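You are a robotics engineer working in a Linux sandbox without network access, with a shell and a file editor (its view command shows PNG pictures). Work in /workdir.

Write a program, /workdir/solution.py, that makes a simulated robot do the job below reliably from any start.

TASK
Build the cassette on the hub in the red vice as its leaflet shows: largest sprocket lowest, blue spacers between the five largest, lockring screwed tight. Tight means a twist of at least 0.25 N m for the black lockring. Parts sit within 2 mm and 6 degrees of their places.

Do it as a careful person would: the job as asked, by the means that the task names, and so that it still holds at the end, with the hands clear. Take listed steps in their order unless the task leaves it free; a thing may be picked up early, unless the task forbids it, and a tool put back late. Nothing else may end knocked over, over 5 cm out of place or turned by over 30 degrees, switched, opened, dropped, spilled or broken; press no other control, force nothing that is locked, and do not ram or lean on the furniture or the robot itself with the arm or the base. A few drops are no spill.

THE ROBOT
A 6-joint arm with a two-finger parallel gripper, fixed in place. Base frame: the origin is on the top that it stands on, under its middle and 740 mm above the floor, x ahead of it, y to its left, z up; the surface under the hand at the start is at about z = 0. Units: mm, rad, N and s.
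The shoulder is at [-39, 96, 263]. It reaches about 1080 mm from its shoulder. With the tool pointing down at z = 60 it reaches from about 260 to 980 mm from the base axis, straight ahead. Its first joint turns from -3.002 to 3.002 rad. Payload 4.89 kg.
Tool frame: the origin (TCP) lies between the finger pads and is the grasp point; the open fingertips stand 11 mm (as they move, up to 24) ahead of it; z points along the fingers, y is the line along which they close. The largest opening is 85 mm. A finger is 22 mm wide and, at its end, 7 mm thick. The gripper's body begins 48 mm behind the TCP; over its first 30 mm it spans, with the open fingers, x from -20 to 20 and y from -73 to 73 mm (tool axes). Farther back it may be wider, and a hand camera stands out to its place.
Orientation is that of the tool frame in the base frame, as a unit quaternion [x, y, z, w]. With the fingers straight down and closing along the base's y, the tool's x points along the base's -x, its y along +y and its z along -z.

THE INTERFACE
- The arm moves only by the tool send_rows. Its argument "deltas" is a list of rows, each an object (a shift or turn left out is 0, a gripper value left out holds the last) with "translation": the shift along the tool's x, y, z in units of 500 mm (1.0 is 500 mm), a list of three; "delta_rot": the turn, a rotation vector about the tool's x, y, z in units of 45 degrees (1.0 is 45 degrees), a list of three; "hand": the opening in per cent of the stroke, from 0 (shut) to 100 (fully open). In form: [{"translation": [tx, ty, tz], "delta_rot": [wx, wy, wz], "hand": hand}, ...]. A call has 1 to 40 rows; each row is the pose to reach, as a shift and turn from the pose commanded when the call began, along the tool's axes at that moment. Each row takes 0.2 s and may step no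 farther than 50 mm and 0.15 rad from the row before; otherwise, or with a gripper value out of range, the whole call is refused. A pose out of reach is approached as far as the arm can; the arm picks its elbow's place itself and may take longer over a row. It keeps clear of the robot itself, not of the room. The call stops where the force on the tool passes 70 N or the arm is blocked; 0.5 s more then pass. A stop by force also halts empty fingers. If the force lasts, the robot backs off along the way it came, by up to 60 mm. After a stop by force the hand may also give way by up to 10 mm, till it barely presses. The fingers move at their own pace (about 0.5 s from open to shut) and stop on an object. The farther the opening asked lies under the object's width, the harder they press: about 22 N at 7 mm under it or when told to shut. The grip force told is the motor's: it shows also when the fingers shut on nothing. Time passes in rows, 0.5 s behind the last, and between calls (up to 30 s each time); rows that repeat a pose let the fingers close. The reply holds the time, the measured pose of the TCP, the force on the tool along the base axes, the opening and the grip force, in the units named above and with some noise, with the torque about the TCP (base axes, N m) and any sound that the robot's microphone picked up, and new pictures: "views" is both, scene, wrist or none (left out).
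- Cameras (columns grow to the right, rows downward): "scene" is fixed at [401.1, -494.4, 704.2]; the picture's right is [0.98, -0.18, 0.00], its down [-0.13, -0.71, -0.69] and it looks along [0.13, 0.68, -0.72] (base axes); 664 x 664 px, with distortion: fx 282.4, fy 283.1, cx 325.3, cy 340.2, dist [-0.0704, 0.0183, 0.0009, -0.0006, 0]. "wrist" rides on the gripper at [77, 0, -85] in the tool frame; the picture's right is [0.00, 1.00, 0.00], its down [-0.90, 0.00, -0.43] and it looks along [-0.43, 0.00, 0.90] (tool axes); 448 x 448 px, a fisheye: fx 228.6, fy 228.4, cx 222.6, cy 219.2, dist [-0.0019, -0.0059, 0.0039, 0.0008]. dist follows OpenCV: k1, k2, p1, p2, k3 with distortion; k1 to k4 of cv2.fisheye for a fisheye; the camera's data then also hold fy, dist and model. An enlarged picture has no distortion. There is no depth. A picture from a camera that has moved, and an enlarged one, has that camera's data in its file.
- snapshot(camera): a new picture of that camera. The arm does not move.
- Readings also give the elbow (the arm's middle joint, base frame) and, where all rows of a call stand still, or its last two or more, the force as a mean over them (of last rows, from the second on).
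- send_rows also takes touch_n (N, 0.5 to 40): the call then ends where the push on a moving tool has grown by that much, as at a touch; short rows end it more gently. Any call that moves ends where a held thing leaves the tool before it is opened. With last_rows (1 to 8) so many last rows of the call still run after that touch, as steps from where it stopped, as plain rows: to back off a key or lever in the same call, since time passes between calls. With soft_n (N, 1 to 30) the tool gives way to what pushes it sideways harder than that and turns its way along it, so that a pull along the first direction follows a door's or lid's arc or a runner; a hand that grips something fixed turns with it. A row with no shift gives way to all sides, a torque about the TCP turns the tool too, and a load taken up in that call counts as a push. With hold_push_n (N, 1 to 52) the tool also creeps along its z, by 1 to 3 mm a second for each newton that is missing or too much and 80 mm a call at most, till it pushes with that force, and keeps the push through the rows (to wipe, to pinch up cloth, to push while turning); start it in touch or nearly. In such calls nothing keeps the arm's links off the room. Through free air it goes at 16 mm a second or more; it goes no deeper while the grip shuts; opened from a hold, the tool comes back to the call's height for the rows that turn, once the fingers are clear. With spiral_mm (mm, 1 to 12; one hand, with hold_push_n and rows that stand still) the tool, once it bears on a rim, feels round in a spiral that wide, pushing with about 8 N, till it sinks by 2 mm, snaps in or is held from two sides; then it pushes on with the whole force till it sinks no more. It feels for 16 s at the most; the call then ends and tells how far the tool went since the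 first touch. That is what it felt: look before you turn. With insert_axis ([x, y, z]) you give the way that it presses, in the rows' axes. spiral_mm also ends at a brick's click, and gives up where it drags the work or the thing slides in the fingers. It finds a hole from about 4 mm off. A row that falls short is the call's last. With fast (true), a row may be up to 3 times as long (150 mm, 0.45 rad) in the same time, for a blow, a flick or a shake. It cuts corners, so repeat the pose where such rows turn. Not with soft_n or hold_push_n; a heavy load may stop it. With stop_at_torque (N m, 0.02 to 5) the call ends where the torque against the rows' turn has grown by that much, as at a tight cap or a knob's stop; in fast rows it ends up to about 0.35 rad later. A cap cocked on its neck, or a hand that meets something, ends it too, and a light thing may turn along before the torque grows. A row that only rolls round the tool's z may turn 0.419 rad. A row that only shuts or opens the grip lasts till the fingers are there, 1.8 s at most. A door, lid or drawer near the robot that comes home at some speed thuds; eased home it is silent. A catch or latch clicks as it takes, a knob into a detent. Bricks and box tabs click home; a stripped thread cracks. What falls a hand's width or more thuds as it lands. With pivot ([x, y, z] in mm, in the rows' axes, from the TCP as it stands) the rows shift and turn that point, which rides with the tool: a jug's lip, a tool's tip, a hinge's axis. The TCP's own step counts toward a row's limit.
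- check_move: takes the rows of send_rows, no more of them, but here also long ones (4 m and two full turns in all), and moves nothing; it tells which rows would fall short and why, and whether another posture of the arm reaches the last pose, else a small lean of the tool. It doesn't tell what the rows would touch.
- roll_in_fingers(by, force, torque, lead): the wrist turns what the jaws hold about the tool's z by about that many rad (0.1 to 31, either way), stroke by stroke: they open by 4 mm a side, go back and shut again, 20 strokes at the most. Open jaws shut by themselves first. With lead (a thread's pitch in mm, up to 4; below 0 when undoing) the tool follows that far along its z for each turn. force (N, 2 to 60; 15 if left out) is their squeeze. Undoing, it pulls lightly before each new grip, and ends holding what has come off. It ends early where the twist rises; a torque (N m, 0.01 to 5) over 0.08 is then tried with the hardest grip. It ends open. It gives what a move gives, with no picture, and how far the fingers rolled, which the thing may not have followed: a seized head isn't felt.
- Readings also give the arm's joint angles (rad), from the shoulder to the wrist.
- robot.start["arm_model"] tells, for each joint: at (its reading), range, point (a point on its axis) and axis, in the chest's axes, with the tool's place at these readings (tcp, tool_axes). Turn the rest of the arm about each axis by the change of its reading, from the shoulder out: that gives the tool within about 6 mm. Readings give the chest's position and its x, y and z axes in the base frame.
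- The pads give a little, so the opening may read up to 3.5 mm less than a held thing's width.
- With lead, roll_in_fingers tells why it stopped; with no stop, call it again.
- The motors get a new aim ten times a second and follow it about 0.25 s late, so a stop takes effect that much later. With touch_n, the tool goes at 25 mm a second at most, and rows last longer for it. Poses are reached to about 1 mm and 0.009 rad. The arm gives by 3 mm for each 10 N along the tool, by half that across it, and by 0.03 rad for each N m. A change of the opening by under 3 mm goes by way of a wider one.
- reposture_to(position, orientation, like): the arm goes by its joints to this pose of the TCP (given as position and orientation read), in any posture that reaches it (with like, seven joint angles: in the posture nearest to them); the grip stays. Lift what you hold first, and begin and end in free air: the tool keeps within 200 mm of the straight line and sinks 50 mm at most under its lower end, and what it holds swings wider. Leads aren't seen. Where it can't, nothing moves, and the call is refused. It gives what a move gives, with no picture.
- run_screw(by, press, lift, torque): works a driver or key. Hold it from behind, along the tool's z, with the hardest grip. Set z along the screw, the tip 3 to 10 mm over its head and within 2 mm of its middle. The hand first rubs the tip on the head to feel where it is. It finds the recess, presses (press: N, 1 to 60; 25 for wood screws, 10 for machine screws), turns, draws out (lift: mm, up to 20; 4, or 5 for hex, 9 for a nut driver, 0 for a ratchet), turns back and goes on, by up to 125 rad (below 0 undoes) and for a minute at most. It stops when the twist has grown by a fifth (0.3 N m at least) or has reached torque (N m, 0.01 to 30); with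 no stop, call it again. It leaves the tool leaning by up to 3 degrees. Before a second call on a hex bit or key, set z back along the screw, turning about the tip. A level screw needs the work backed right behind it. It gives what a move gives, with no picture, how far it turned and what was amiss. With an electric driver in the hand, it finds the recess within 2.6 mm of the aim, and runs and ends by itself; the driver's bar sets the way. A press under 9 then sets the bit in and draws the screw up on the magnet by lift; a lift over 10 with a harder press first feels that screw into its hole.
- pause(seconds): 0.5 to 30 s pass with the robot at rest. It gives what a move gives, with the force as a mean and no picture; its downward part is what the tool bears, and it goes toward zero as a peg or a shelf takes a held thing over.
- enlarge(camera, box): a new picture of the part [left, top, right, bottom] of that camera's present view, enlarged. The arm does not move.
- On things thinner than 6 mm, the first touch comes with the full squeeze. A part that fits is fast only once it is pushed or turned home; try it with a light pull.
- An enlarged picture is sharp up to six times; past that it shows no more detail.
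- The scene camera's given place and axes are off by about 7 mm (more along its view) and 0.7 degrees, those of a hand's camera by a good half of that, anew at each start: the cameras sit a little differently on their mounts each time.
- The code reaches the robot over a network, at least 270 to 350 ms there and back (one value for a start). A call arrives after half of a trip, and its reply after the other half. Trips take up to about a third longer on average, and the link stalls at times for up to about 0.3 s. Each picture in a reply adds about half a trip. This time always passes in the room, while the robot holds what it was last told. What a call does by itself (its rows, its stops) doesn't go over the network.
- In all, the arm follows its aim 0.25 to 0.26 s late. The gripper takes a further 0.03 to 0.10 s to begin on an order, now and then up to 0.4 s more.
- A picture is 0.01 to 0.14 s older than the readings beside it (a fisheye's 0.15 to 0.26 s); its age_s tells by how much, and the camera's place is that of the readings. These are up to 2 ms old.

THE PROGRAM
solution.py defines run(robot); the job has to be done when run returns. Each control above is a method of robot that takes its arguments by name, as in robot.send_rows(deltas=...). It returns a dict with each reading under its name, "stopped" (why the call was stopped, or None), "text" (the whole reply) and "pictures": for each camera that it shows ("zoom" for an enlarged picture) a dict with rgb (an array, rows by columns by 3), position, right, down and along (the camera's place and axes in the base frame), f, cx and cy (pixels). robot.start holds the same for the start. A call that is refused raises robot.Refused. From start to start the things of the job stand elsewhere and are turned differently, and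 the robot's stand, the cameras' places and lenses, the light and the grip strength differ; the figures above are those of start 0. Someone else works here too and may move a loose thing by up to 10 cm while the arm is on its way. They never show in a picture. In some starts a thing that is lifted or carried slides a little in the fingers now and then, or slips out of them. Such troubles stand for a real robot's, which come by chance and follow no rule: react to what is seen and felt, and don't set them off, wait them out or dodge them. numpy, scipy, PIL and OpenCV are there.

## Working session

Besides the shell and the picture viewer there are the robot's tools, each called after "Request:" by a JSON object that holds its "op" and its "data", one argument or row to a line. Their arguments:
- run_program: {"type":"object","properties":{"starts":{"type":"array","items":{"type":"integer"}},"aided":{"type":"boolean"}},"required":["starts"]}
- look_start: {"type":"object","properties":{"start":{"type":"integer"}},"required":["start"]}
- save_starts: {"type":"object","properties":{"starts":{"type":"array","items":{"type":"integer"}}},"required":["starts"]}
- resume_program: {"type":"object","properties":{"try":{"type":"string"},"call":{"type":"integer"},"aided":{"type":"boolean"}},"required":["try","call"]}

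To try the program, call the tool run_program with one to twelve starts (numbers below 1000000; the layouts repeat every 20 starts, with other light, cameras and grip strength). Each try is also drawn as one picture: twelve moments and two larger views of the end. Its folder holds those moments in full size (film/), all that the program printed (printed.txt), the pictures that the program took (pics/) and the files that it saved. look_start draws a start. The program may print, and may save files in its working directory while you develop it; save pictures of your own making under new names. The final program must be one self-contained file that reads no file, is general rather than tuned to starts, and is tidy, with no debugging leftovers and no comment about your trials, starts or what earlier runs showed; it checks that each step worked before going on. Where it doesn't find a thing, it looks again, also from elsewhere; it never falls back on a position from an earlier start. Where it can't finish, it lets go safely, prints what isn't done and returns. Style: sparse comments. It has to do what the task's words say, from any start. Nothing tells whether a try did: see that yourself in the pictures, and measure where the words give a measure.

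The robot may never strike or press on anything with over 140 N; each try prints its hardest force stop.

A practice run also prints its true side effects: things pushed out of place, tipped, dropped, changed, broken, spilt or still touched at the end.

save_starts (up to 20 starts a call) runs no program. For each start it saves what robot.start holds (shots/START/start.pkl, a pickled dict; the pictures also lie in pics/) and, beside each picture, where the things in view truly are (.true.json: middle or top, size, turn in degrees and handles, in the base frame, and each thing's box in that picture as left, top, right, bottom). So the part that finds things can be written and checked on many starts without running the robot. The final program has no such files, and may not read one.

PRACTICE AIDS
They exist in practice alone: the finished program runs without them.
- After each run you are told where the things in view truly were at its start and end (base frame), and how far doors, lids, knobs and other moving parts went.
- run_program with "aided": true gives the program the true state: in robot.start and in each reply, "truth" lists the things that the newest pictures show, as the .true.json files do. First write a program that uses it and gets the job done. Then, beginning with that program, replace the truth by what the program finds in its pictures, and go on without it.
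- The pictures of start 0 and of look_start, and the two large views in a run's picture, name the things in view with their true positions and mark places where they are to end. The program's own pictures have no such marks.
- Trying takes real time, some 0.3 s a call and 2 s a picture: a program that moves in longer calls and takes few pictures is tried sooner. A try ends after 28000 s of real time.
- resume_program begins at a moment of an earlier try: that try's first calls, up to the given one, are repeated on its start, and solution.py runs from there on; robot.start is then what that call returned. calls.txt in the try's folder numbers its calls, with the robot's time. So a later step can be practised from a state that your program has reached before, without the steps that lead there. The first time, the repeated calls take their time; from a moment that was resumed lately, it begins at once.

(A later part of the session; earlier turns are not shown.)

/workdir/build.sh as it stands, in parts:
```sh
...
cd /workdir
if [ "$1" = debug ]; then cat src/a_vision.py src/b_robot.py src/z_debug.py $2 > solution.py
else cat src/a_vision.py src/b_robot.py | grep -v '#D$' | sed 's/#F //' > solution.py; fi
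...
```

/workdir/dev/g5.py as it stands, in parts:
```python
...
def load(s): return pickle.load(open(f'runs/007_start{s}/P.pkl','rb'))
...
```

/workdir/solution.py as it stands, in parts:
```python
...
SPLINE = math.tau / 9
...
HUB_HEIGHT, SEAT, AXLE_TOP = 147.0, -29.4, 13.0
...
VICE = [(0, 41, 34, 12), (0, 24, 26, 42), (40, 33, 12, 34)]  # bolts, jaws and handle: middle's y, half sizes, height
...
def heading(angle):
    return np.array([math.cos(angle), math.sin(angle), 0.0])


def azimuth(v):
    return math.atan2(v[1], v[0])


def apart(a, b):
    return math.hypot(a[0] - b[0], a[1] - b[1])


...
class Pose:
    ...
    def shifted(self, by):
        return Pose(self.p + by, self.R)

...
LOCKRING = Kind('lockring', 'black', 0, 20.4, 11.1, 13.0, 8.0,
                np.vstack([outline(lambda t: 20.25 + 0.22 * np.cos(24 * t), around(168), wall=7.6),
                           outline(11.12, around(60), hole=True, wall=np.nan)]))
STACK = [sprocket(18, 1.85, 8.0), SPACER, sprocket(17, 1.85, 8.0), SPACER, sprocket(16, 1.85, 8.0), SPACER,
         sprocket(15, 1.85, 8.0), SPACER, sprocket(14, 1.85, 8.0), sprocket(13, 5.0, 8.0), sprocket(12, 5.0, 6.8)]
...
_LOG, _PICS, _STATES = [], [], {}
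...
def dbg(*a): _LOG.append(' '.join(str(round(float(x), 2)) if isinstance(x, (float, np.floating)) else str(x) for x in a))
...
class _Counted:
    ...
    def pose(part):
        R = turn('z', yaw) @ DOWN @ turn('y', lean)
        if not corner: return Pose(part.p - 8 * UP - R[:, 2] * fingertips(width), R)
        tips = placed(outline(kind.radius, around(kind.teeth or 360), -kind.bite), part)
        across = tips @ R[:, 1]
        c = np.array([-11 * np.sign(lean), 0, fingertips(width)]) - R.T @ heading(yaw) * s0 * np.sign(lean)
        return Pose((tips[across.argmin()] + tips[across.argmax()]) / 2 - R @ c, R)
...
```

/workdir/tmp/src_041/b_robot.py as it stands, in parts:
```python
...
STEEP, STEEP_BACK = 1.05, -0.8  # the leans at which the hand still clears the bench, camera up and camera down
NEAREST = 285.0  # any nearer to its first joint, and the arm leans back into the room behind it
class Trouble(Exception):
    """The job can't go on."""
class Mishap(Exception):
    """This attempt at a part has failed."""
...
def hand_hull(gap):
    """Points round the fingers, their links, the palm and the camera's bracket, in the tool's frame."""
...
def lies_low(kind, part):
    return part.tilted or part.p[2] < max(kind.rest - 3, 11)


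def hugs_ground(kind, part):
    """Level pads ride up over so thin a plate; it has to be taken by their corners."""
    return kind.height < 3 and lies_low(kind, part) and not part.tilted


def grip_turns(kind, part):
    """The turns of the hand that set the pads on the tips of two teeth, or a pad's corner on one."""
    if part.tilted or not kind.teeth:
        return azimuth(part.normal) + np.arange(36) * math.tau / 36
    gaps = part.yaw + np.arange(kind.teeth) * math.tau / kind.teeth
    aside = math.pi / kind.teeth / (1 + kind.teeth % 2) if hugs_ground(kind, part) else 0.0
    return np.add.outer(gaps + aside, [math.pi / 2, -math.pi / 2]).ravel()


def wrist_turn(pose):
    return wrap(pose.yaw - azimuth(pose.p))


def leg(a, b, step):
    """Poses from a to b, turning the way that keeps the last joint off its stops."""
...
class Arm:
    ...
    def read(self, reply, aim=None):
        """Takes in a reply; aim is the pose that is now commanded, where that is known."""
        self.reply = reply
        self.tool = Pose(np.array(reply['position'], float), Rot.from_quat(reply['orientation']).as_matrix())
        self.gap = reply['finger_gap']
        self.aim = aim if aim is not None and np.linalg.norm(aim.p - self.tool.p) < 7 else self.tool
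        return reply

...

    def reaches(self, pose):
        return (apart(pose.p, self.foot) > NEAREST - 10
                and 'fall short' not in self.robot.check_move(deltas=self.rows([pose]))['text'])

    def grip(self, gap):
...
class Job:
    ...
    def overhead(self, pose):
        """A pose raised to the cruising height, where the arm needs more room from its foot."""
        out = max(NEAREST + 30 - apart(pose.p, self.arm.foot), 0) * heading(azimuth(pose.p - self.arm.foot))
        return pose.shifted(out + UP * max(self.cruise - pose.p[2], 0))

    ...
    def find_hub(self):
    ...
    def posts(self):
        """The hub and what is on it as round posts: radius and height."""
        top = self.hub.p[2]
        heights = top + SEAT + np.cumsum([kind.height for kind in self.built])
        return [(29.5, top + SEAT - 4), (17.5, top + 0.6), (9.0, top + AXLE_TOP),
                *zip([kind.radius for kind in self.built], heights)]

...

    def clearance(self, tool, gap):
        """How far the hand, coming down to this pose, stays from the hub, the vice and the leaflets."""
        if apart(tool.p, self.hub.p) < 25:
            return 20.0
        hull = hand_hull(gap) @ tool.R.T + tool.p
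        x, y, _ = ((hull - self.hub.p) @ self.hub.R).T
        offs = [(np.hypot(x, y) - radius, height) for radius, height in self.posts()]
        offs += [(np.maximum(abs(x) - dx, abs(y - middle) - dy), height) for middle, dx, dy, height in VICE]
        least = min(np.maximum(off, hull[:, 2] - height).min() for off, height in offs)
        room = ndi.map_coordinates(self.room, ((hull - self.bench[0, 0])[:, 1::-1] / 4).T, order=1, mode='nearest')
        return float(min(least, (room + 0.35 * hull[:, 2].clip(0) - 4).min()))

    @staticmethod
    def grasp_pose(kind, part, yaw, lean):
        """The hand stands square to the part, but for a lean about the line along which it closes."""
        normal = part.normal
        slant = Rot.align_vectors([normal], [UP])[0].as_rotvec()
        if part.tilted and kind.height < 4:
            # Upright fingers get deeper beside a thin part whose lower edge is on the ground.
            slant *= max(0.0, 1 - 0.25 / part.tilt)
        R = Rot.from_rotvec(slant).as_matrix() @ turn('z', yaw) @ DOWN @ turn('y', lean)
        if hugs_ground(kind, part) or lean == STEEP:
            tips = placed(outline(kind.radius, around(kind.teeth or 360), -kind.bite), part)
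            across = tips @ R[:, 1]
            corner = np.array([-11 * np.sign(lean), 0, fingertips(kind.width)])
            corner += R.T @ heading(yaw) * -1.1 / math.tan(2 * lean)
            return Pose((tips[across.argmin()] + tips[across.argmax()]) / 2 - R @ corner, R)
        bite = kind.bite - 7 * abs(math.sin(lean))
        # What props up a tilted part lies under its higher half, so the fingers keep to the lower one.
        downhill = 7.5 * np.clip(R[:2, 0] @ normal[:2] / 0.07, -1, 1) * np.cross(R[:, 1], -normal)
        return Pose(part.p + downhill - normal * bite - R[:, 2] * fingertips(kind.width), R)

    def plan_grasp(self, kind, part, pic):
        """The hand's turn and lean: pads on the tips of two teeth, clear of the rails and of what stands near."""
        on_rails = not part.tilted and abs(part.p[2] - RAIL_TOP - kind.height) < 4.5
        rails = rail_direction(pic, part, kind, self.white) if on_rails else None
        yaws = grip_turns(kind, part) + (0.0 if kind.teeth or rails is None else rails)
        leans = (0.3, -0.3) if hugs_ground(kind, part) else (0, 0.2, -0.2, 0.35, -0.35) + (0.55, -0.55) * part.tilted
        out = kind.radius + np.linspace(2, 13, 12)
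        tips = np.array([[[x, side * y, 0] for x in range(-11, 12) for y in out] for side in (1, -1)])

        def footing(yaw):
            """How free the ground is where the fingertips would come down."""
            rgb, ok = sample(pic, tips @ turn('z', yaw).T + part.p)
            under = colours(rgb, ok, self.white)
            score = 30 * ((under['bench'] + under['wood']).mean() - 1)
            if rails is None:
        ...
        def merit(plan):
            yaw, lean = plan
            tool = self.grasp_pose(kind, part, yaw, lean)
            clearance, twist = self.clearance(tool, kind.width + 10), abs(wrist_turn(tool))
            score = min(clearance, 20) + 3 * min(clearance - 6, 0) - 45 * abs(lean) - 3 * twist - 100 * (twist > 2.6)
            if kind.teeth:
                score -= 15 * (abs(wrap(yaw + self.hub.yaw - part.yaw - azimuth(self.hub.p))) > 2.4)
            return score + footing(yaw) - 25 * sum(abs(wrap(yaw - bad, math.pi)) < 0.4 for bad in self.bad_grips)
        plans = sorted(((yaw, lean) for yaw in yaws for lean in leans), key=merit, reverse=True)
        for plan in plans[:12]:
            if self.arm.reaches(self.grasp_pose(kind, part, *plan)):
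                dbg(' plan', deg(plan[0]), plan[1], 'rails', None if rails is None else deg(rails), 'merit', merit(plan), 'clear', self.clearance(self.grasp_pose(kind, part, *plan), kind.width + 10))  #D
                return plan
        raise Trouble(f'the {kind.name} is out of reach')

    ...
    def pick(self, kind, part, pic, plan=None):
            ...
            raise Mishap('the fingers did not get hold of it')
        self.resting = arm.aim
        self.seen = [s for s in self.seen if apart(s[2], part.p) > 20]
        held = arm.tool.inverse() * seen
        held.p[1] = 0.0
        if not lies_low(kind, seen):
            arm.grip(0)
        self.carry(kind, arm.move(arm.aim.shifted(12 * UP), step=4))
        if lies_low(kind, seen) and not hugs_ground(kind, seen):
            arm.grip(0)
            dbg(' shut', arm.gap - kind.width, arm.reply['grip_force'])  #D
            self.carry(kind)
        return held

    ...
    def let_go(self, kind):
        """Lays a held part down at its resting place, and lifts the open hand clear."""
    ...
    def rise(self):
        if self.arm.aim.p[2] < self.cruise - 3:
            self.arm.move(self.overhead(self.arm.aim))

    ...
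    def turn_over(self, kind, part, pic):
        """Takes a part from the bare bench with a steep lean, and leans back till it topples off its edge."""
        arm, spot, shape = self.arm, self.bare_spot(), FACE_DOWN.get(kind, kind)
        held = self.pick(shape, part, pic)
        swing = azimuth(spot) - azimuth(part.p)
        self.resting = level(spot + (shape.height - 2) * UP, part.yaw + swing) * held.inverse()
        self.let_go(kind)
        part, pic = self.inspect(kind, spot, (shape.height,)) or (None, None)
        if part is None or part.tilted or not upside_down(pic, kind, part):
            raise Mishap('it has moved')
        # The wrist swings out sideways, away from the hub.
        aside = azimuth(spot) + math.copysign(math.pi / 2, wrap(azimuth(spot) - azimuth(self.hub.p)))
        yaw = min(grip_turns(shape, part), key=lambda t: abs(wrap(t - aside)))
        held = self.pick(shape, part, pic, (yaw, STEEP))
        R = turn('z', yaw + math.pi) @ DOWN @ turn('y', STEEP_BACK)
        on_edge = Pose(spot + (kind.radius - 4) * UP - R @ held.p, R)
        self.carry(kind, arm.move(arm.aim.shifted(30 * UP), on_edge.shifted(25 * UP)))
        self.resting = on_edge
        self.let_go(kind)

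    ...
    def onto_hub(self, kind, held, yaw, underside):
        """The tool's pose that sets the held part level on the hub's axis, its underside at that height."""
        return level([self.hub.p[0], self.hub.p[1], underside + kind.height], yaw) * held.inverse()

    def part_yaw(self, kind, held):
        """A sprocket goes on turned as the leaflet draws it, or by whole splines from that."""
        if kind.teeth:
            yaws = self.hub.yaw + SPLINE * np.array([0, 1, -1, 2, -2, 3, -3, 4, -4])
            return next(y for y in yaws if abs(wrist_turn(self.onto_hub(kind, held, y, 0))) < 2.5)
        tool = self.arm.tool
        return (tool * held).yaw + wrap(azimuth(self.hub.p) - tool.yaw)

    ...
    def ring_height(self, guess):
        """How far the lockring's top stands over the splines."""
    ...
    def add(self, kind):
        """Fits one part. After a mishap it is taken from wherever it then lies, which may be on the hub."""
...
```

```bash
cd /workdir; python3 - <<'E'
p='src/b_robot.py'; s=open(p).read()
def rep(a,b):
    global s
    assert s.count(a)==1,(s.count(a),a)
    s=s.replace(a,b)
rep('''def hugs_ground(kind, part):
    """Level pads ride up over so thin a plate; it has to be taken by their corners."""
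    return kind.height < 3 and lies_low(kind, part) and not part.tilted


def grip_turns(kind, part):
''','''def hugs_ground(kind, part, height=3.0):
    """Level pads ride up over a plate this thin that lies flat on the ground."""
    return kind.height < height and lies_low(kind, part) and not part.tilted


def by_corner(kind, part, lean):
    """Whether only the lower corners of the leaning pads get down beside a part."""
    return lean != 0 and hugs_ground(kind, part, 9.0)


def grip_turns(kind, part, lean):
''')
rep("if hugs_ground(kind, part) else 0.0\n    return np.add.outer","if by_corner(kind, part, lean) else 0.0\n    return np.add.outer")
rep('''    def reaches(self, pose):
        return (apart(pose.p, self.foot) > NEAREST - 10
                and 'fall short' not in self.robot.check_move(deltas=self.rows([pose]))['text'])
''','''    def wrist(self, pose):
        """Where the three joints of the wrist are with the tool at this pose, from the hand to the forearm."""
        last = pose.p - 242 * pose.R[:, 2]
        left = heading(azimuth(last - self.foot) + math.acos(min(134 / apart(last, self.foot), 1)))
        link = np.cross(pose.R[:, 2], left)
        middle = last - 100 * link / np.linalg.norm(link)
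        return np.array([last, middle, middle - 127 * left])

    def reaches(self, pose):
        return (apart(pose.p, self.foot) > NEAREST - 10 and apart(self.wrist(pose)[2], self.foot) > 135
                and 'fall short' not in self.robot.check_move(deltas=self.rows([pose]))['text'])
''')
a=s.index("    def clearance(self, tool, gap):"); b=s.index("    @staticmethod\n    def grasp_pose")
s=s[:a]+'''    def clearance(self, tool, gap):
        """How far hand and wrist, coming down to this pose, stay from the hub and what else is on the bench."""
        if apart(tool.p, self.hub.p) < 25:
            return 20.0
        hand = hand_hull(gap)
        hull = np.vstack([hand @ tool.R.T + tool.p, self.arm.wrist(tool)])
        girth, z = np.r_[np.zeros(len(hand)), [62] * 3], hull[:, 2]
        x, y, _ = ((hull - self.hub.p) @ self.hub.R).T
        offs = [(np.hypot(x, y) - radius, height) for radius, height in self.posts()]
        offs += [(np.maximum(abs(x) - dx, abs(y - middle) - dy), height) for middle, dx, dy, height in VICE]
        cells = ((hull - self.bench[0, 0])[:, 1::-1] / 4).T
        room, bare = (ndi.map_coordinates(m, cells, order=1, mode='nearest') for m in (self.room, self.bare))
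        clutter = np.r_[np.where(hand[:, 2] < 0, 20 * (bare[:len(hand)] == 0), -99), [45] * 3]
        gaps = [np.maximum(off, z - height) for off, height in offs] + [room + 0.35 * z.clip(0) - 4, z - clutter]
        return float((np.array(gaps) - girth).min())

'''+s[b:]
rep("        if hugs_ground(kind, part) or lean == STEEP:\n","        if by_corner(kind, part, lean):\n")
rep('''        yaws = grip_turns(kind, part) + (0.0 if kind.teeth or rails is None else rails)
        leans = (0.3, -0.3) if hugs_ground(kind, part) else (0, 0.2, -0.2, 0.35, -0.35) + (0.55, -0.55) * part.tilted
''','''        along = 0.0 if kind.teeth or rails is None else rails
        if hugs_ground(kind, part):
            lean_cost = {1.0: 0, 0.85: 8, 0.7: 16, -0.7: 22, 0.35: 30, -0.35: 30}
        else:
            leans = (0, 0.2, -0.2, 0.35, -0.35) + (0.55, -0.55) * lies_low(kind, part)
            lean_cost = {lean: 45 * abs(lean) for lean in leans}
''')
rep("- 45 * abs(lean) - 3 * twist - 100 * (twist > 2.6)","- lean_cost[lean] - 3 * twist - 100 * (twist > 2.6)")
rep('''        plans = sorted(((yaw, lean) for yaw in yaws for lean in leans), key=merit, reverse=True)
        for plan in plans[:12]:
''','''        plans = [(along + yaw, lean) for lean in lean_cost for yaw in grip_turns(kind, part, lean)]
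        for plan in sorted(plans, key=merit, reverse=True)[:30]:
''')
rep("if lies_low(kind, seen) and not hugs_ground(kind, seen):","if lies_low(kind, seen) and not by_corner(kind, seen, plan[1]):")
rep("yaw = min(grip_turns(shape, part), key","yaw = min(grip_turns(shape, part, STEEP), key")
rep('''        if kind.teeth:
            yaws = self.hub.yaw + SPLINE * np.array([0, 1, -1, 2, -2, 3, -3, 4, -4])
            return next(y for y in yaws if abs(wrist_turn(self.onto_hub(kind, held, y, 0))) < 2.5)
''','''        def feasible(yaw):
            tool = self.onto_hub(kind, held, yaw, self.hub.p[2])
            return abs(wrist_turn(tool)) < 2.5 and (tool.tilt < 0.4 or self.arm.reaches(tool))
        if kind.teeth:
            yaws = self.hub.yaw + SPLINE * np.array([0, 1, -1, 2, -2, 3, -3, 4, -4])
            return next(filter(feasible, yaws), self.hub.yaw)
''')
open(p,'w').write(s)
E
cat > tmp/x12.py <<'E'

# dev only: every part is dropped once on its way to the hub
_slide_on, _add = Job.slide_on, Job.add
_DROPPED, _ORDER = set(), []
DROP_SHARE = 1.0
def _slide_on2(self, kind, held):
    n, arm = 12 - len(_ORDER), self.arm
    rng = np.random.default_rng(int(self.hub.p[0] * 1e4) + 977 * n)
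    if n in _DROPPED or n == 0 or rng.random() > DROP_SHARE: return _slide_on(self, kind, held)
    _DROPPED.add(n)
    over = self.onto_hub(kind, held, self.part_yaw(kind, held), self.hub.p[2] + AXLE_TOP + 14)
    target = over.shifted(50 * over.R[:, 0] * [1, 1, 0])
    path = []
    for t in [self.overhead(p) for p in (arm.aim, target) if p.p[2] < self.cruise - 3] + [target]:
        path += leg(path[-1] if path else arm.aim, t, 45.0)
    k = int(rng.integers(2, min(len(path), 37)))
    rows = arm.rows((path + [path[-1]] * 3)[:k + 2])
    for row in rows[k:]: row['hand'] = 100.0
    arm.read(arm.robot.send_rows(deltas=rows))
    dbg('SABOTAGE row', k, 'of', len(path), arm.tool.p)
    raise Mishap('it slipped out (sabotage)')
Job.slide_on = _slide_on2
Job.screw_down = lambda self: self.ring_height(LOCKRING.height)
Job.to_do = property(lambda self: _ORDER)
def _build(self):
    _ORDER[:] = STACK + [LOCKRING]
    _DROPPED.clear()
    self.find_hub()
    while _ORDER:
        kind, t0, k0 = _ORDER[0], self.arm.reply['time'], len(_LOG)
        try:
            self.add(kind)
            self.built.append(kind)
            out = 'OK'
        except Trouble as t:
            self.let_go(kind)
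            out = 'FAILED ' + str(t)
        dbg('RESULT', kind.name[:2], sum(l.startswith('MISHAP') for l in _LOG[k0:]), round(self.arm.reply['time'] - t0), out)
        _ORDER.pop(0)
    self.rise()
    raise Trouble('end of the drill')
Job.build = _build
def print(*a): pass
E
./build.sh debug tmp/x12.py; awk 'length>120 && !/#D$/' src/b_robot.py
python3 - <<'E'
import pickle,numpy as np,types,sys
sys.path.insert(0,'/workdir')
import solution as S
d=pickle.load(open('shots/5/start.pkl','rb'))
arm=S.Arm(types.SimpleNamespace(start=d))
print(arm.wrist(arm.tool).round(0)-[0,0,263]); print(np.array(d['arm_model']['point'])[4:])
E
```

```text
[[ 548.   -7.  388.]
 [ 452.   22.  388.]
 [ 416. -100.  388.]]
[[415.8 -99.6 388. ]
 [452.3  22.1 388. ]
 [548.1  -6.7 288. ]]
```

```bash
cd /workdir && ls && cat build.sh && cat tmp/x12.py && wc -l src/*.py solution.py && ls runs | tail -5
```

```text
build.sh
dev
pics
runs
shots
solution.py
src
start0
tmp
#!/bin/bash
cd /workdir
if [ "$1" = debug ]; then cat src/a_vision.py src/b_robot.py src/z_debug.py $2 > solution.py
else cat src/a_vision.py src/b_robot.py | grep -v '#D$' | sed 's/#F //' > solution.py; fi
python3 -c "import ast;ast.parse(open('/workdir/solution.py').read())"

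# dev only: every part is dropped once on its way to the hub
_slide_on, _add = Job.slide_on, Job.add
_DROPPED, _ORDER = set(), []
DROP_SHARE = 1.0
def _slide_on2(self, kind, held):
    n, arm = 12 - len(_ORDER), self.arm
    rng = np.random.default_rng(int(self.hub.p[0] * 1e4) + 977 * n)
    if n in _DROPPED or n == 0 or rng.random() > DROP_SHARE: return _slide_on(self, kind, held)
    _DROPPED.add(n)
    over = self.onto_hub(kind, held, self.part_yaw(kind, held), self.hub.p[2] + AXLE_TOP + 14)
    target = over.shifted(50 * over.R[:, 0] * [1, 1, 0])
    path = []
    for t in [self.overhead(p) for p in (arm.aim, target) if p.p[2] < self.cruise - 3] + [target]:
        path += leg(path[-1] if path else arm.aim, t, 45.0)
    k = int(rng.integers(2, min(len(path), 37)))
    rows = arm.rows((path + [path[-1]] * 3)[:k + 2])
    for row in rows[k:]: row['hand'] = 100.0
    arm.read(arm.robot.send_rows(deltas=rows))
    dbg('SABOTAGE row', k, 'of', len(path), arm.tool.p)
    raise Mishap('it slipped out (sabotage)')
Job.slide_on = _slide_on2
Job.screw_down = lambda self: self.ring_height(LOCKRING.height)
Job.to_do = property(lambda self: _ORDER)
def _build(self):
    _ORDER[:] = STACK + [LOCKRING]
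    _DROPPED.clear()
    self.find_hub()
    while _ORDER:
        kind, t0, k0 = _ORDER[0], self.arm.reply['time'], len(_LOG)
        try:
            self.add(kind)
            self.built.append(kind)
            out = 'OK'
        except Trouble as t:
            self.let_go(kind)
            out = 'FAILED ' + str(t)
        dbg('RESULT', kind.name[:2], sum(l.startswith('MISHAP') for l in _LOG[k0:]), round(self.arm.reply['time'] - t0), out)
        _ORDER.pop(0)
    self.rise()
    raise Trouble('end of the drill')
Job.build = _build
def print(*a): pass
   513 src/a_vision.py
   772 src/b_robot.py
    57 src/z_debug.py
  1385 solution.py
  2727 total
044_start11
044_start14
044_start2
044_start4
044_start9
```

```bash
cd /workdir && sed -n 1,420p src/b_robot.py
```

```text
# ---------------------------------------------------------------- the arm and its camera

CAMERA_PITCH = 0.4449
MOUNT = Pose(np.array([77.0, 0.0, -84.2]), turn('y', -CAMERA_PITCH) @ turn('z', math.pi / 2))
STROKE = 85.0
STEEP, STEEP_BACK = 1.05, -0.8  # the leans at which the hand still clears the bench, camera up and camera down
NEAREST = 285.0  # any nearer to its first joint, and the arm leans back into the room behind it


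class Trouble(Exception):
    """The job can't go on."""


class Mishap(Exception):
    """This attempt at a part has failed."""


def fingertips(gap):
    """How far ahead of the TCP the fingers end."""
    return math.sqrt(57.15 ** 2 - (gap / 2 - 5.4) ** 2) - 32.7


def hand_hull(gap):
    """Points round the fingers, their links, the palm and the camera's bracket, in the tool's frame."""
    def box(x0, x1, y, *zs):
        t = np.linspace(0, 1, 25)[:, None]
        corners = np.array([[x0, -y], [x1, -y], [x1, y], [x0, y], [x0, -y]])
        ring = np.vstack([a + t * (b - a) for a, b in zip(corners, corners[1:])])
        return [np.column_stack([ring, np.full(len(ring), z)]) for z in zs]
    palm = [outline(38.0, around(36), z)[:, :3] for z in (-96, -130)]
    return np.vstack(box(-11, 11, gap / 2 + 12, 24, 0) + box(-20, 20, max(70, gap / 2 + 35), -18, -55, -90)
                     + box(-56, 100, 16, -76, -120) + palm)


def lies_low(kind, part):
    return part.tilted or part.p[2] < max(kind.rest - 3, 11)


def hugs_ground(kind, part, height=3.0):
    """Level pads ride up over a plate this thin that lies flat on the ground."""
    return kind.height < height and lies_low(kind, part) and not part.tilted


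def by_corner(kind, part, lean):
    """Whether only the lower corners of the leaning pads get down beside a part."""
    return lean != 0 and hugs_ground(kind, part, 9.0)


def grip_turns(kind, part, lean):
    """The turns of the hand that set the pads on the tips of two teeth, or a pad's corner on one."""
    if part.tilted or not kind.teeth:
        return azimuth(part.normal) + np.arange(36) * math.tau / 36
    gaps = part.yaw + np.arange(kind.teeth) * math.tau / kind.teeth
    aside = math.pi / kind.teeth / (1 + kind.teeth % 2) if by_corner(kind, part, lean) else 0.0
    return np.add.outer(gaps + aside, [math.pi / 2, -math.pi / 2]).ravel()


def wrist_turn(pose):
    return wrap(pose.yaw - azimuth(pose.p))


def leg(a, b, step):
    """Poses from a to b, turning the way that keeps the last joint off its stops."""
    spin = wrist_turn(b) - wrist_turn(a) + wrap(azimuth(b.p) - azimuth(a.p))
    lean = Rot.from_matrix((turn('z', spin) @ a.R).T @ b.R).as_rotvec()
    n = max(1, math.ceil(np.linalg.norm(b.p - a.p) / step), math.ceil((abs(spin) + np.linalg.norm(lean)) / 0.14))
    return [Pose(a.p + (b.p - a.p) * t, turn('z', spin * t) @ a.R @ Rot.from_rotvec(lean * t).as_matrix())
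            for t in np.arange(1, n + 1) / n]


def nearest(path, point):
    """The pose on a path that lies nearest to a point."""
    poses = [Pose(a.p + (b.p - a.p) * t, b.R) for a, b in zip(path, path[1:]) for t in np.linspace(0, 1, 21)]
    return min(poses, key=lambda pose: np.linalg.norm(pose.p - point))


class Arm:
    def __init__(self, robot):
        self.robot = robot
        self.lens = robot.start['pictures']['wrist']
        self.foot = np.array(robot.start['arm_model']['point'][0])
        self.mount = MOUNT
        self.read(robot.start)

    def read(self, reply, aim=None):
        """Takes in a reply; aim is the pose that is now commanded, where that is known."""
        self.reply = reply
        self.tool = Pose(np.array(reply['position'], float), Rot.from_quat(reply['orientation']).as_matrix())
        self.gap = reply['finger_gap']
        self.aim = aim if aim is not None and np.linalg.norm(aim.p - self.tool.p) < 7 else self.tool
        return reply

    def rows(self, poses, gap=None):
        rows = []
        for pose in poses:
            d = self.aim.inverse() * pose
            rows.append({'translation': (d.p / 500).tolist(),
                         'delta_rot': (Rot.from_matrix(d.R).as_rotvec() / (math.pi / 4)).tolist()})
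            if gap is not None:
                rows[-1]['hand'] = float(np.clip(100 * gap / STROKE, 0, 100))
        return rows

    def send(self, poses, gap=None, **options):
        start = self.aim
        reply = self.robot.send_rows(deltas=self.rows(poses, gap), **options)
        arrived = not reply['stopped'] and 'out of reach' not in reply['text']
        aim = poses[-1] if arrived and 'hold_push_n' not in options else None
        if "on the row's line" in reply['text']:
            aim = nearest([start] + poses, np.array(reply['position']))
        self.read(reply, aim)
        if not arrived: dbg('   stopped:', str(reply['stopped'])[:60], self.tool.p, reply['contact_force'])  #D
        if 'sound' in reply['text'] or 'heard' in reply['text']: dbg('   SOUND', [l for l in reply['text'].split('\n') if 'sound' in l or 'heard' in l])  #D
        return arrived

    def move(self, *targets, gap=None, step=45.0, **options):
        """Goes through the poses in turn; False if it was stopped or fell short."""
        path = []
        for target in targets:
            path += leg(path[-1] if path else self.aim, target, step)
        return all(self.send(path[k:k + 40], gap, **options) for k in range(0, len(path), 40))

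    def trimmed(self, pose):
        """The aim that brings the tool to a pose near by, allowing for how far it now lags its aim."""
        return Pose(pose.p + self.aim.p - self.tool.p, self.aim.R @ self.tool.R.T @ pose.R)

    def wrist(self, pose):
        """Where the three joints of the wrist are with the tool at this pose, from the hand to the forearm."""
        last = pose.p - 242 * pose.R[:, 2]
        left = heading(azimuth(last - self.foot) + math.acos(min(134 / apart(last, self.foot), 1)))
        link = np.cross(pose.R[:, 2], left)
        middle = last - 100 * link / np.linalg.norm(link)
        return np.array([last, middle, middle - 127 * left])

    def reaches(self, pose):
        return (apart(pose.p, self.foot) > NEAREST - 10 and apart(self.wrist(pose)[2], self.foot) > 135
                and 'fall short' not in self.robot.check_move(deltas=self.rows([pose]))['text'])

    def grip(self, gap):
        self.send([self.aim] * 3, gap)

    def feel_in(self, width):
        """Presses lightly and circles till what is held sinks into its place."""
        self.send([self.aim] * 10, hold_push_n=6, spiral_mm=width, insert_axis=(-self.aim.R[2]).tolist())

    def roll(self, by, **options):
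        return self.read(self.robot.roll_in_fingers(by=by, lead=math.copysign(THREAD_PITCH, by), **options))

    def picture(self, box):
        """An enlarged picture. Its camera's place is a second reading of the tool's pose, so both are blended."""
        pic = self.robot.enlarge(camera='wrist', box=[int(round(v)) for v in box])['pictures']['zoom']
        told = camera_of(pic) * MOUNT.inverse()
        self.tool = Pose(0.6 * told.p + 0.4 * np.array(self.reply['position']), told.R)
        pic = seen_from(pic, self.tool * self.mount)
        keep(pic, self.tool)  #D
        return pic

    def look(self, centre, radius):
        rim = centre + radius * np.array([heading(t) for t in around(16)])
        uv = project(seen_from(self.lens, self.tool * self.mount), rim)
        half = float(np.clip(np.ptp(uv, axis=0).max() / 2, 32, 150))
        u, v = ((uv.max(0) + uv.min(0)) / 2).clip(half, len(self.lens['rgb']) - 1 - half)
        return self.picture([u - half, v - half, u + half, v + half])


# ---------------------------------------------------------------- the job

class Job:
    def __init__(self, robot):
        self.arm = Arm(robot)
        self.white = np.zeros(2)
        self.hub = None
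        self.built = []
        self.seen = []
        self.bad_grips = []
        self.resting = None
        self.bench = grid(level([0, 0, 0]), 1200, 4)
        self.room = np.full(self.bench.shape[:2], 999.0)
        self.bare = np.zeros(self.bench.shape[:2], np.uint8)

    @property
    def cruise(self):
        """A height of the TCP at which anything held clears the axle."""
        return (self.hub.p[2] if self.hub else HUB_HEIGHT) + AXLE_TOP + 45

    @property
    def stack_top(self):
        return self.hub.p[2] + SEAT + sum(kind.height for kind in self.built)

    @property
    def to_do(self):
        return (STACK + [LOCKRING])[len(self.built):]

    def overhead(self, pose):
        """A pose raised to the cruising height, where the arm needs more room from its foot."""
        out = max(NEAREST + 30 - apart(pose.p, self.arm.foot), 0) * heading(azimuth(pose.p - self.arm.foot))
        return pose.shifted(out + UP * max(self.cruise - pose.p[2], 0))

    def travel(self, target, **options):
        """Up, across and down to a pose."""
        route = [self.overhead(pose) for pose in (self.arm.aim, target) if pose.p[2] < self.cruise - 3]
        return self.arm.move(*route, target, **options)

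    def hover(self, camera_place, yaw, pitch=0.0, roll=0.0):
        R = hand_down(camera_place, yaw).R @ turn('y', pitch) @ turn('x', roll)
        return Pose(camera_place - R @ self.arm.mount.p, R)

    # ------------------------------------------------------------ finding the hub

    def vice_places(self):
        arm = self.arm
        guesses = [g for pic in arm.robot.start['pictures'].values() for g in vice_guesses(pic)]
        yield from (at for _, at in sorted(guesses, key=lambda g: -g[0])[:4])
        for side in (0.0, 0.7, -0.7):
            yaw = 0.4 + side
            self.travel(hand_down(450 * heading(yaw) + 420 * UP, yaw))
            pic = arm.robot.snapshot(camera='wrist')['pictures']['wrist']
            yield from (at for _, at in vice_guesses(pic)[:2])

    def find_hub(self):
        arm = self.arm
        for guess in self.vice_places():
            top = np.array([guess[0], guess[1], HUB_HEIGHT])
            high = self.hover(top + 290 * UP, azimuth(top))
            if not arm.reaches(high) or not self.travel(high, gap=STROKE):
                continue
            pic = arm.look(top, 110)
            self.white = white_point(*sample(pic, grid(level(top - HUB_HEIGHT * UP), 200, 2)))
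            top = hub_top(pic, top, 75)
            plate = None if top is None else vice_angle(pic, top, self.white)
            if plate is not None and self.measure_hub(top, plate):
                return
        raise Trouble('the hub in the red vice was not found')

    def measure_hub(self, top, plate):
        """Looks straight down on the hub with the hand in several attitudes, which also calibrates the camera."""
        arm, views = self.arm, []
        arm.mount, hub = MOUNT, level(top, plate)
        for height, side, pitch, roll in ((190, 0, 0, 0), (190, 0, 0.7, 0), (130, 1.4, 0, 0), (200, 1.4, 0.3, 0.4),
                                          (290, 0, 0.1, 0), (130, -1.4, 0, 0), (200, -1.4, 0.3, -0.4),
                                          (150, 0, -0.1, 0)):
            pose = self.hover(hub.p + height * UP, azimuth(top) + side, pitch, roll)
            if not arm.reaches(pose) or not arm.move(pose):
                continue
            pic = arm.look(hub.p, 30 if views else 34)
            centre = hub_top(pic, hub.p, 14)
            if centre is None:
                continue
            turns = [hub.yaw] if views else plate + np.arange(5) * SPLINE / 5
            found, quality = max((fit(pic, HUB_EDGES, level(centre, t), (14, 10, 7, 5, 3, 2)) for t in turns),
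                                 key=lambda r: r[1])
            dbg('hub view', found.p, deg(found.yaw), deg(found.tilt), quality)  #D
            if quality > 0.55:
                views.append((pic, arm.tool, find_edges(pic, HUB_EDGES, found, 1.5)))
                hub, arm.mount, jitter = calibrate(views, level(found.p, found.yaw), MOUNT)
                dbg('    ->', hub.p, deg(hub.yaw), arm.mount.p, deg(Rot.from_matrix(arm.mount.R @ MOUNT.R.T).as_rotvec()), jitter)  #D
            elif not views:
                return False
        if len(views) < 5 or jitter > 1.0:
            return False
        yaw = min(hub.yaw + np.arange(9) * SPLINE, key=lambda t: abs(wrap(t - plate, math.pi / 2)))
        self.hub = level(hub.p, wrap(yaw))
        dbg('HUB', self.hub.p, deg(self.hub.yaw), 'white', self.white)  #D
        return True

    # ------------------------------------------------------------ finding the parts

    def posts(self):
        """The hub and what is on it as round posts: radius and height."""
        top = self.hub.p[2]
        heights = top + SEAT + np.cumsum([kind.height for kind in self.built])
        return [(29.5, top + SEAT - 4), (17.5, top + 0.6), (9.0, top + AXLE_TOP),
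                *zip([kind.radius for kind in self.built], heights)]

    def behind_hub(self, pic, points, margin=4.0):
        """Which points the hub hides."""
        hidden = np.zeros(points.shape[:-1], bool)
        eye = pic['position'] - points
        across = self.hub.p[:2] - points[..., :2]
        for radius, height in self.posts():
            last = (height - points[..., 2]) / eye[..., 2]
            t = np.clip((across * eye[..., :2]).sum(-1) / (eye[..., :2] ** 2).sum(-1).clip(1e-6), 0, last)
            hidden |= (last > 0.005) & (np.linalg.norm(across - t[..., None] * eye[..., :2], axis=-1) < radius + margin)
        return hidden

    def survey(self, side):
        """Notes the parts and the standing leaflets seen from high over the hub, with the hand turned aside."""
        centre = self.hub.p * [1, 1, 0]
        self.travel(hand_down(centre + 350 * UP, azimuth(centre) + side), gap=STROKE)
        points = grid(level(centre + 16 * UP), 470, 1)
        workable = np.linalg.norm((points - self.arm.foot)[..., :2], axis=-1) > NEAREST
        for box in ([20, 40, 240, 260], [208, 40, 428, 260]):
            pic = self.arm.picture(box)
            rgb, ok = sample(pic, points)
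            ok &= ~self.behind_hub(pic, points)
            maps = colours(rgb, ok, self.white)
            grounded = band_mean(maps['bench'] + maps['wood'] - 0.3 * ok, 1, 30, 60) > 0
            for kind in dict.fromkeys(self.to_do):
                scores = part_score(rgb, maps, 1, kind)
                if kind.teeth and kind is self.to_do[0]:
                    scores = np.maximum(scores, 0.25 + 0.4 * plate_score(maps, 1, kind))
                for score, place in peaks(scores * (ok & workable & grounded), points, 20, 0.4, 8):
                    self.seen.append((kind, score, place))
            rgb, ok = sample(pic, self.bench)
            ok &= ~self.behind_hub(pic, self.bench)
            maps = colours(rgb, ok, self.white)
            self.bare[ok] = maps['bench'][ok]
            paper = cv2.morphologyEx((maps['paper'] > 0.5).astype(np.uint8), cv2.MORPH_CLOSE, disc(3))
            paper = cv2.morphologyEx(paper, cv2.MORPH_OPEN, disc(10))
            self.room = np.minimum(self.room, 4 * cv2.distanceTransform(1 - paper, cv2.DIST_L2, 3).clip(0, 250))
        dbg('seen', [(k.name[:2], [(int(p[0]), int(p[1])) for p in self.likely(k)[:4 if k is SPACER else 2]]) for k in dict.fromkeys(self.to_do)])  #D

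    def likely(self, kind):
        """Where this part may lie, the best place first. Among dark rings, nearness to the hub counts too."""
        def doubt(sighting):
            _, score, place = sighting
            likest = max(s[1] for s in self.seen if apart(s[2], place) < 10)
            return apart(place, self.hub.p) / (500 if kind is LOCKRING else 5000) - score + max(likest - score, 0)
        places = []
        for _, _, place in sorted((s for s in self.seen if s[0] is kind), key=doubt):
            if all(apart(place, other) > 20 for other in places):
                places.append(place)
        return places

    def refit(self, pic, kind, guess, search):
        """A part's pose near a close guess, and how well it fits."""
        found = fit(pic, kind.edges, guess, (8, 5, 3, 2))
        if found[1] >= (0.75 if kind.teeth else 0.6):
            return found
        pose, quality = match_part(pic, kind, guess, self.white, search)
        if kind.teeth and quality > 0:
            # Lugs are faint against another sprocket, so a turn by whole teeth needs a clearly better fit.
            turned = (pose.inverse() * guess).yaw
            back = level([0, 0, 0], turned - wrap(turned, math.tau / kind.teeth))
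            found = best([found, fit(pic, kind.edges, pose * back, (3, 2))])
            quality -= 0.06
        return best([found, (pose, quality)])

    def inspect(self, kind, place, heights, view=0):
        """A closer look from above for a part with its top near these heights: its pose and the picture, or None."""
        def hub_in_the_way(yaw):
            return -round(min(apart(place - 45 * heading(yaw), self.hub.p), 110))
        yaw = sorted((azimuth(place) + side for side in (0, 1.3, -1.3, 2.4, -2.4)), key=hub_in_the_way)[view]
        self.travel(self.overhead(hand_down(place, yaw)), gap=STROKE)
        planes = [level([place[0], place[1], z]) for z in heights]
        pic = self.arm.look(planes[0].p, kind.radius + 22)
        slopes = [Pose(planes[0].p, Rot.from_rotvec(0.5 * heading(t)).as_matrix()) for t in around(10)]
        fits = []
        for guesses in (planes, slopes):
            for shape in dict.fromkeys([kind, FACE_DOWN.get(kind, kind)]):
                fits += [match_part(pic, shape, guess, self.white, 18) for guess in guesses]
            pose, quality = best(fits)
            if quality >= 0.6:
                break
        dbg(' inspect', kind.name, pose.p, deg(pose.yaw), deg(pose.tilt), quality)  #D
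        return (pose, pic) if quality > 0.58 and min(heights) - 8 < pose.p[2] < max(heights) + 20 else None

    def locate(self, kind):
        for attempt, sides in enumerate([(), (0.0, 1.57), (-0.8, 0.8), (-1.57, 2.4)]):
            if sides:
                self.seen = []
            for side in sides:
                self.survey(side)
            for place in self.likely(kind)[:attempt + 1]:
                found = self.inspect(kind, place, (kind.rest, kind.height + 3), max(attempt - 1, 0))
                if found:
                    return found
        raise Trouble(f'the {kind.name} was not found')

    # ------------------------------------------------------------ picking up

    def clearance(self, tool, gap):
        """How far hand and wrist, coming down to this pose, stay from the hub and what else is on the bench."""
        if apart(tool.p, self.hub.p) < 25:
            return 20.0
        hand = hand_hull(gap)
        hull = np.vstack([hand @ tool.R.T + tool.p, self.arm.wrist(tool)])
        girth, z = np.r_[np.zeros(len(hand)), [62] * 3], hull[:, 2]
        x, y, _ = ((hull - self.hub.p) @ self.hub.R).T
        offs = [(np.hypot(x, y) - radius, height) for radius, height in self.posts()]
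        offs += [(np.maximum(abs(x) - dx, abs(y - middle) - dy), height) for middle, dx, dy, height in VICE]
        cells = ((hull - self.bench[0, 0])[:, 1::-1] / 4).T
        room, bare = (ndi.map_coordinates(m, cells, order=1, mode='nearest') for m in (self.room, self.bare))
        clutter = np.r_[np.where(hand[:, 2] < 0, 20 * (bare[:len(hand)] == 0), -99), [45] * 3]
        gaps = [np.maximum(off, z - height) for off, height in offs] + [room + 0.35 * z.clip(0) - 4, z - clutter]
        return float((np.array(gaps) - girth).min())

    @staticmethod
    def grasp_pose(kind, part, yaw, lean):
        """The hand stands square to the part, but for a lean about the line along which it closes."""
        normal = part.normal
        slant = Rot.align_vectors([normal], [UP])[0].as_rotvec()
        if part.tilted and kind.height < 4:
            # Upright fingers get deeper beside a thin part whose lower edge is on the ground.
            slant *= max(0.0, 1 - 0.25 / part.tilt)
        R = Rot.from_rotvec(slant).as_matrix() @ turn('z', yaw) @ DOWN @ turn('y', lean)
        if by_corner(kind, part, lean):
            tips = placed(outline(kind.radius, around(kind.teeth or 360), -kind.bite), part)
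            across = tips @ R[:, 1]
            corner = np.array([-11 * np.sign(lean), 0, fingertips(kind.width)])
            corner += R.T @ heading(yaw) * -1.1 / math.tan(2 * lean)
            return Pose((tips[across.argmin()] + tips[across.argmax()]) / 2 - R @ corner, R)
        bite = kind.bite - 7 * abs(math.sin(lean))
        # What props up a tilted part lies under its higher half, so the fingers keep to the lower one.
        downhill = 7.5 * np.clip(R[:2, 0] @ normal[:2] / 0.07, -1, 1) * np.cross(R[:, 1], -normal)
        return Pose(part.p + downhill - normal * bite - R[:, 2] * fingertips(kind.width), R)

    def plan_grasp(self, kind, part, pic):
        """The hand's turn and lean: pads on the tips of two teeth, clear of the rails and of what stands near."""
        on_rails = not part.tilted and abs(part.p[2] - RAIL_TOP - kind.height) < 4.5
        rails = rail_direction(pic, part, kind, self.white) if on_rails else None
        along = 0.0 if kind.teeth or rails is None else rails
        if hugs_ground(kind, part):
            lean_cost = {1.0: 0, 0.85: 8, 0.7: 16, -0.7: 22, 0.35: 30, -0.35: 30}
        else:
            leans = (0, 0.2, -0.2, 0.35, -0.35) + (0.55, -0.55) * lies_low(kind, part)
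            lean_cost = {lean: 45 * abs(lean) for lean in leans}
        out = kind.radius + np.linspace(2, 13, 12)
        tips = np.array([[[x, side * y, 0] for x in range(-11, 12) for y in out] for side in (1, -1)])
```

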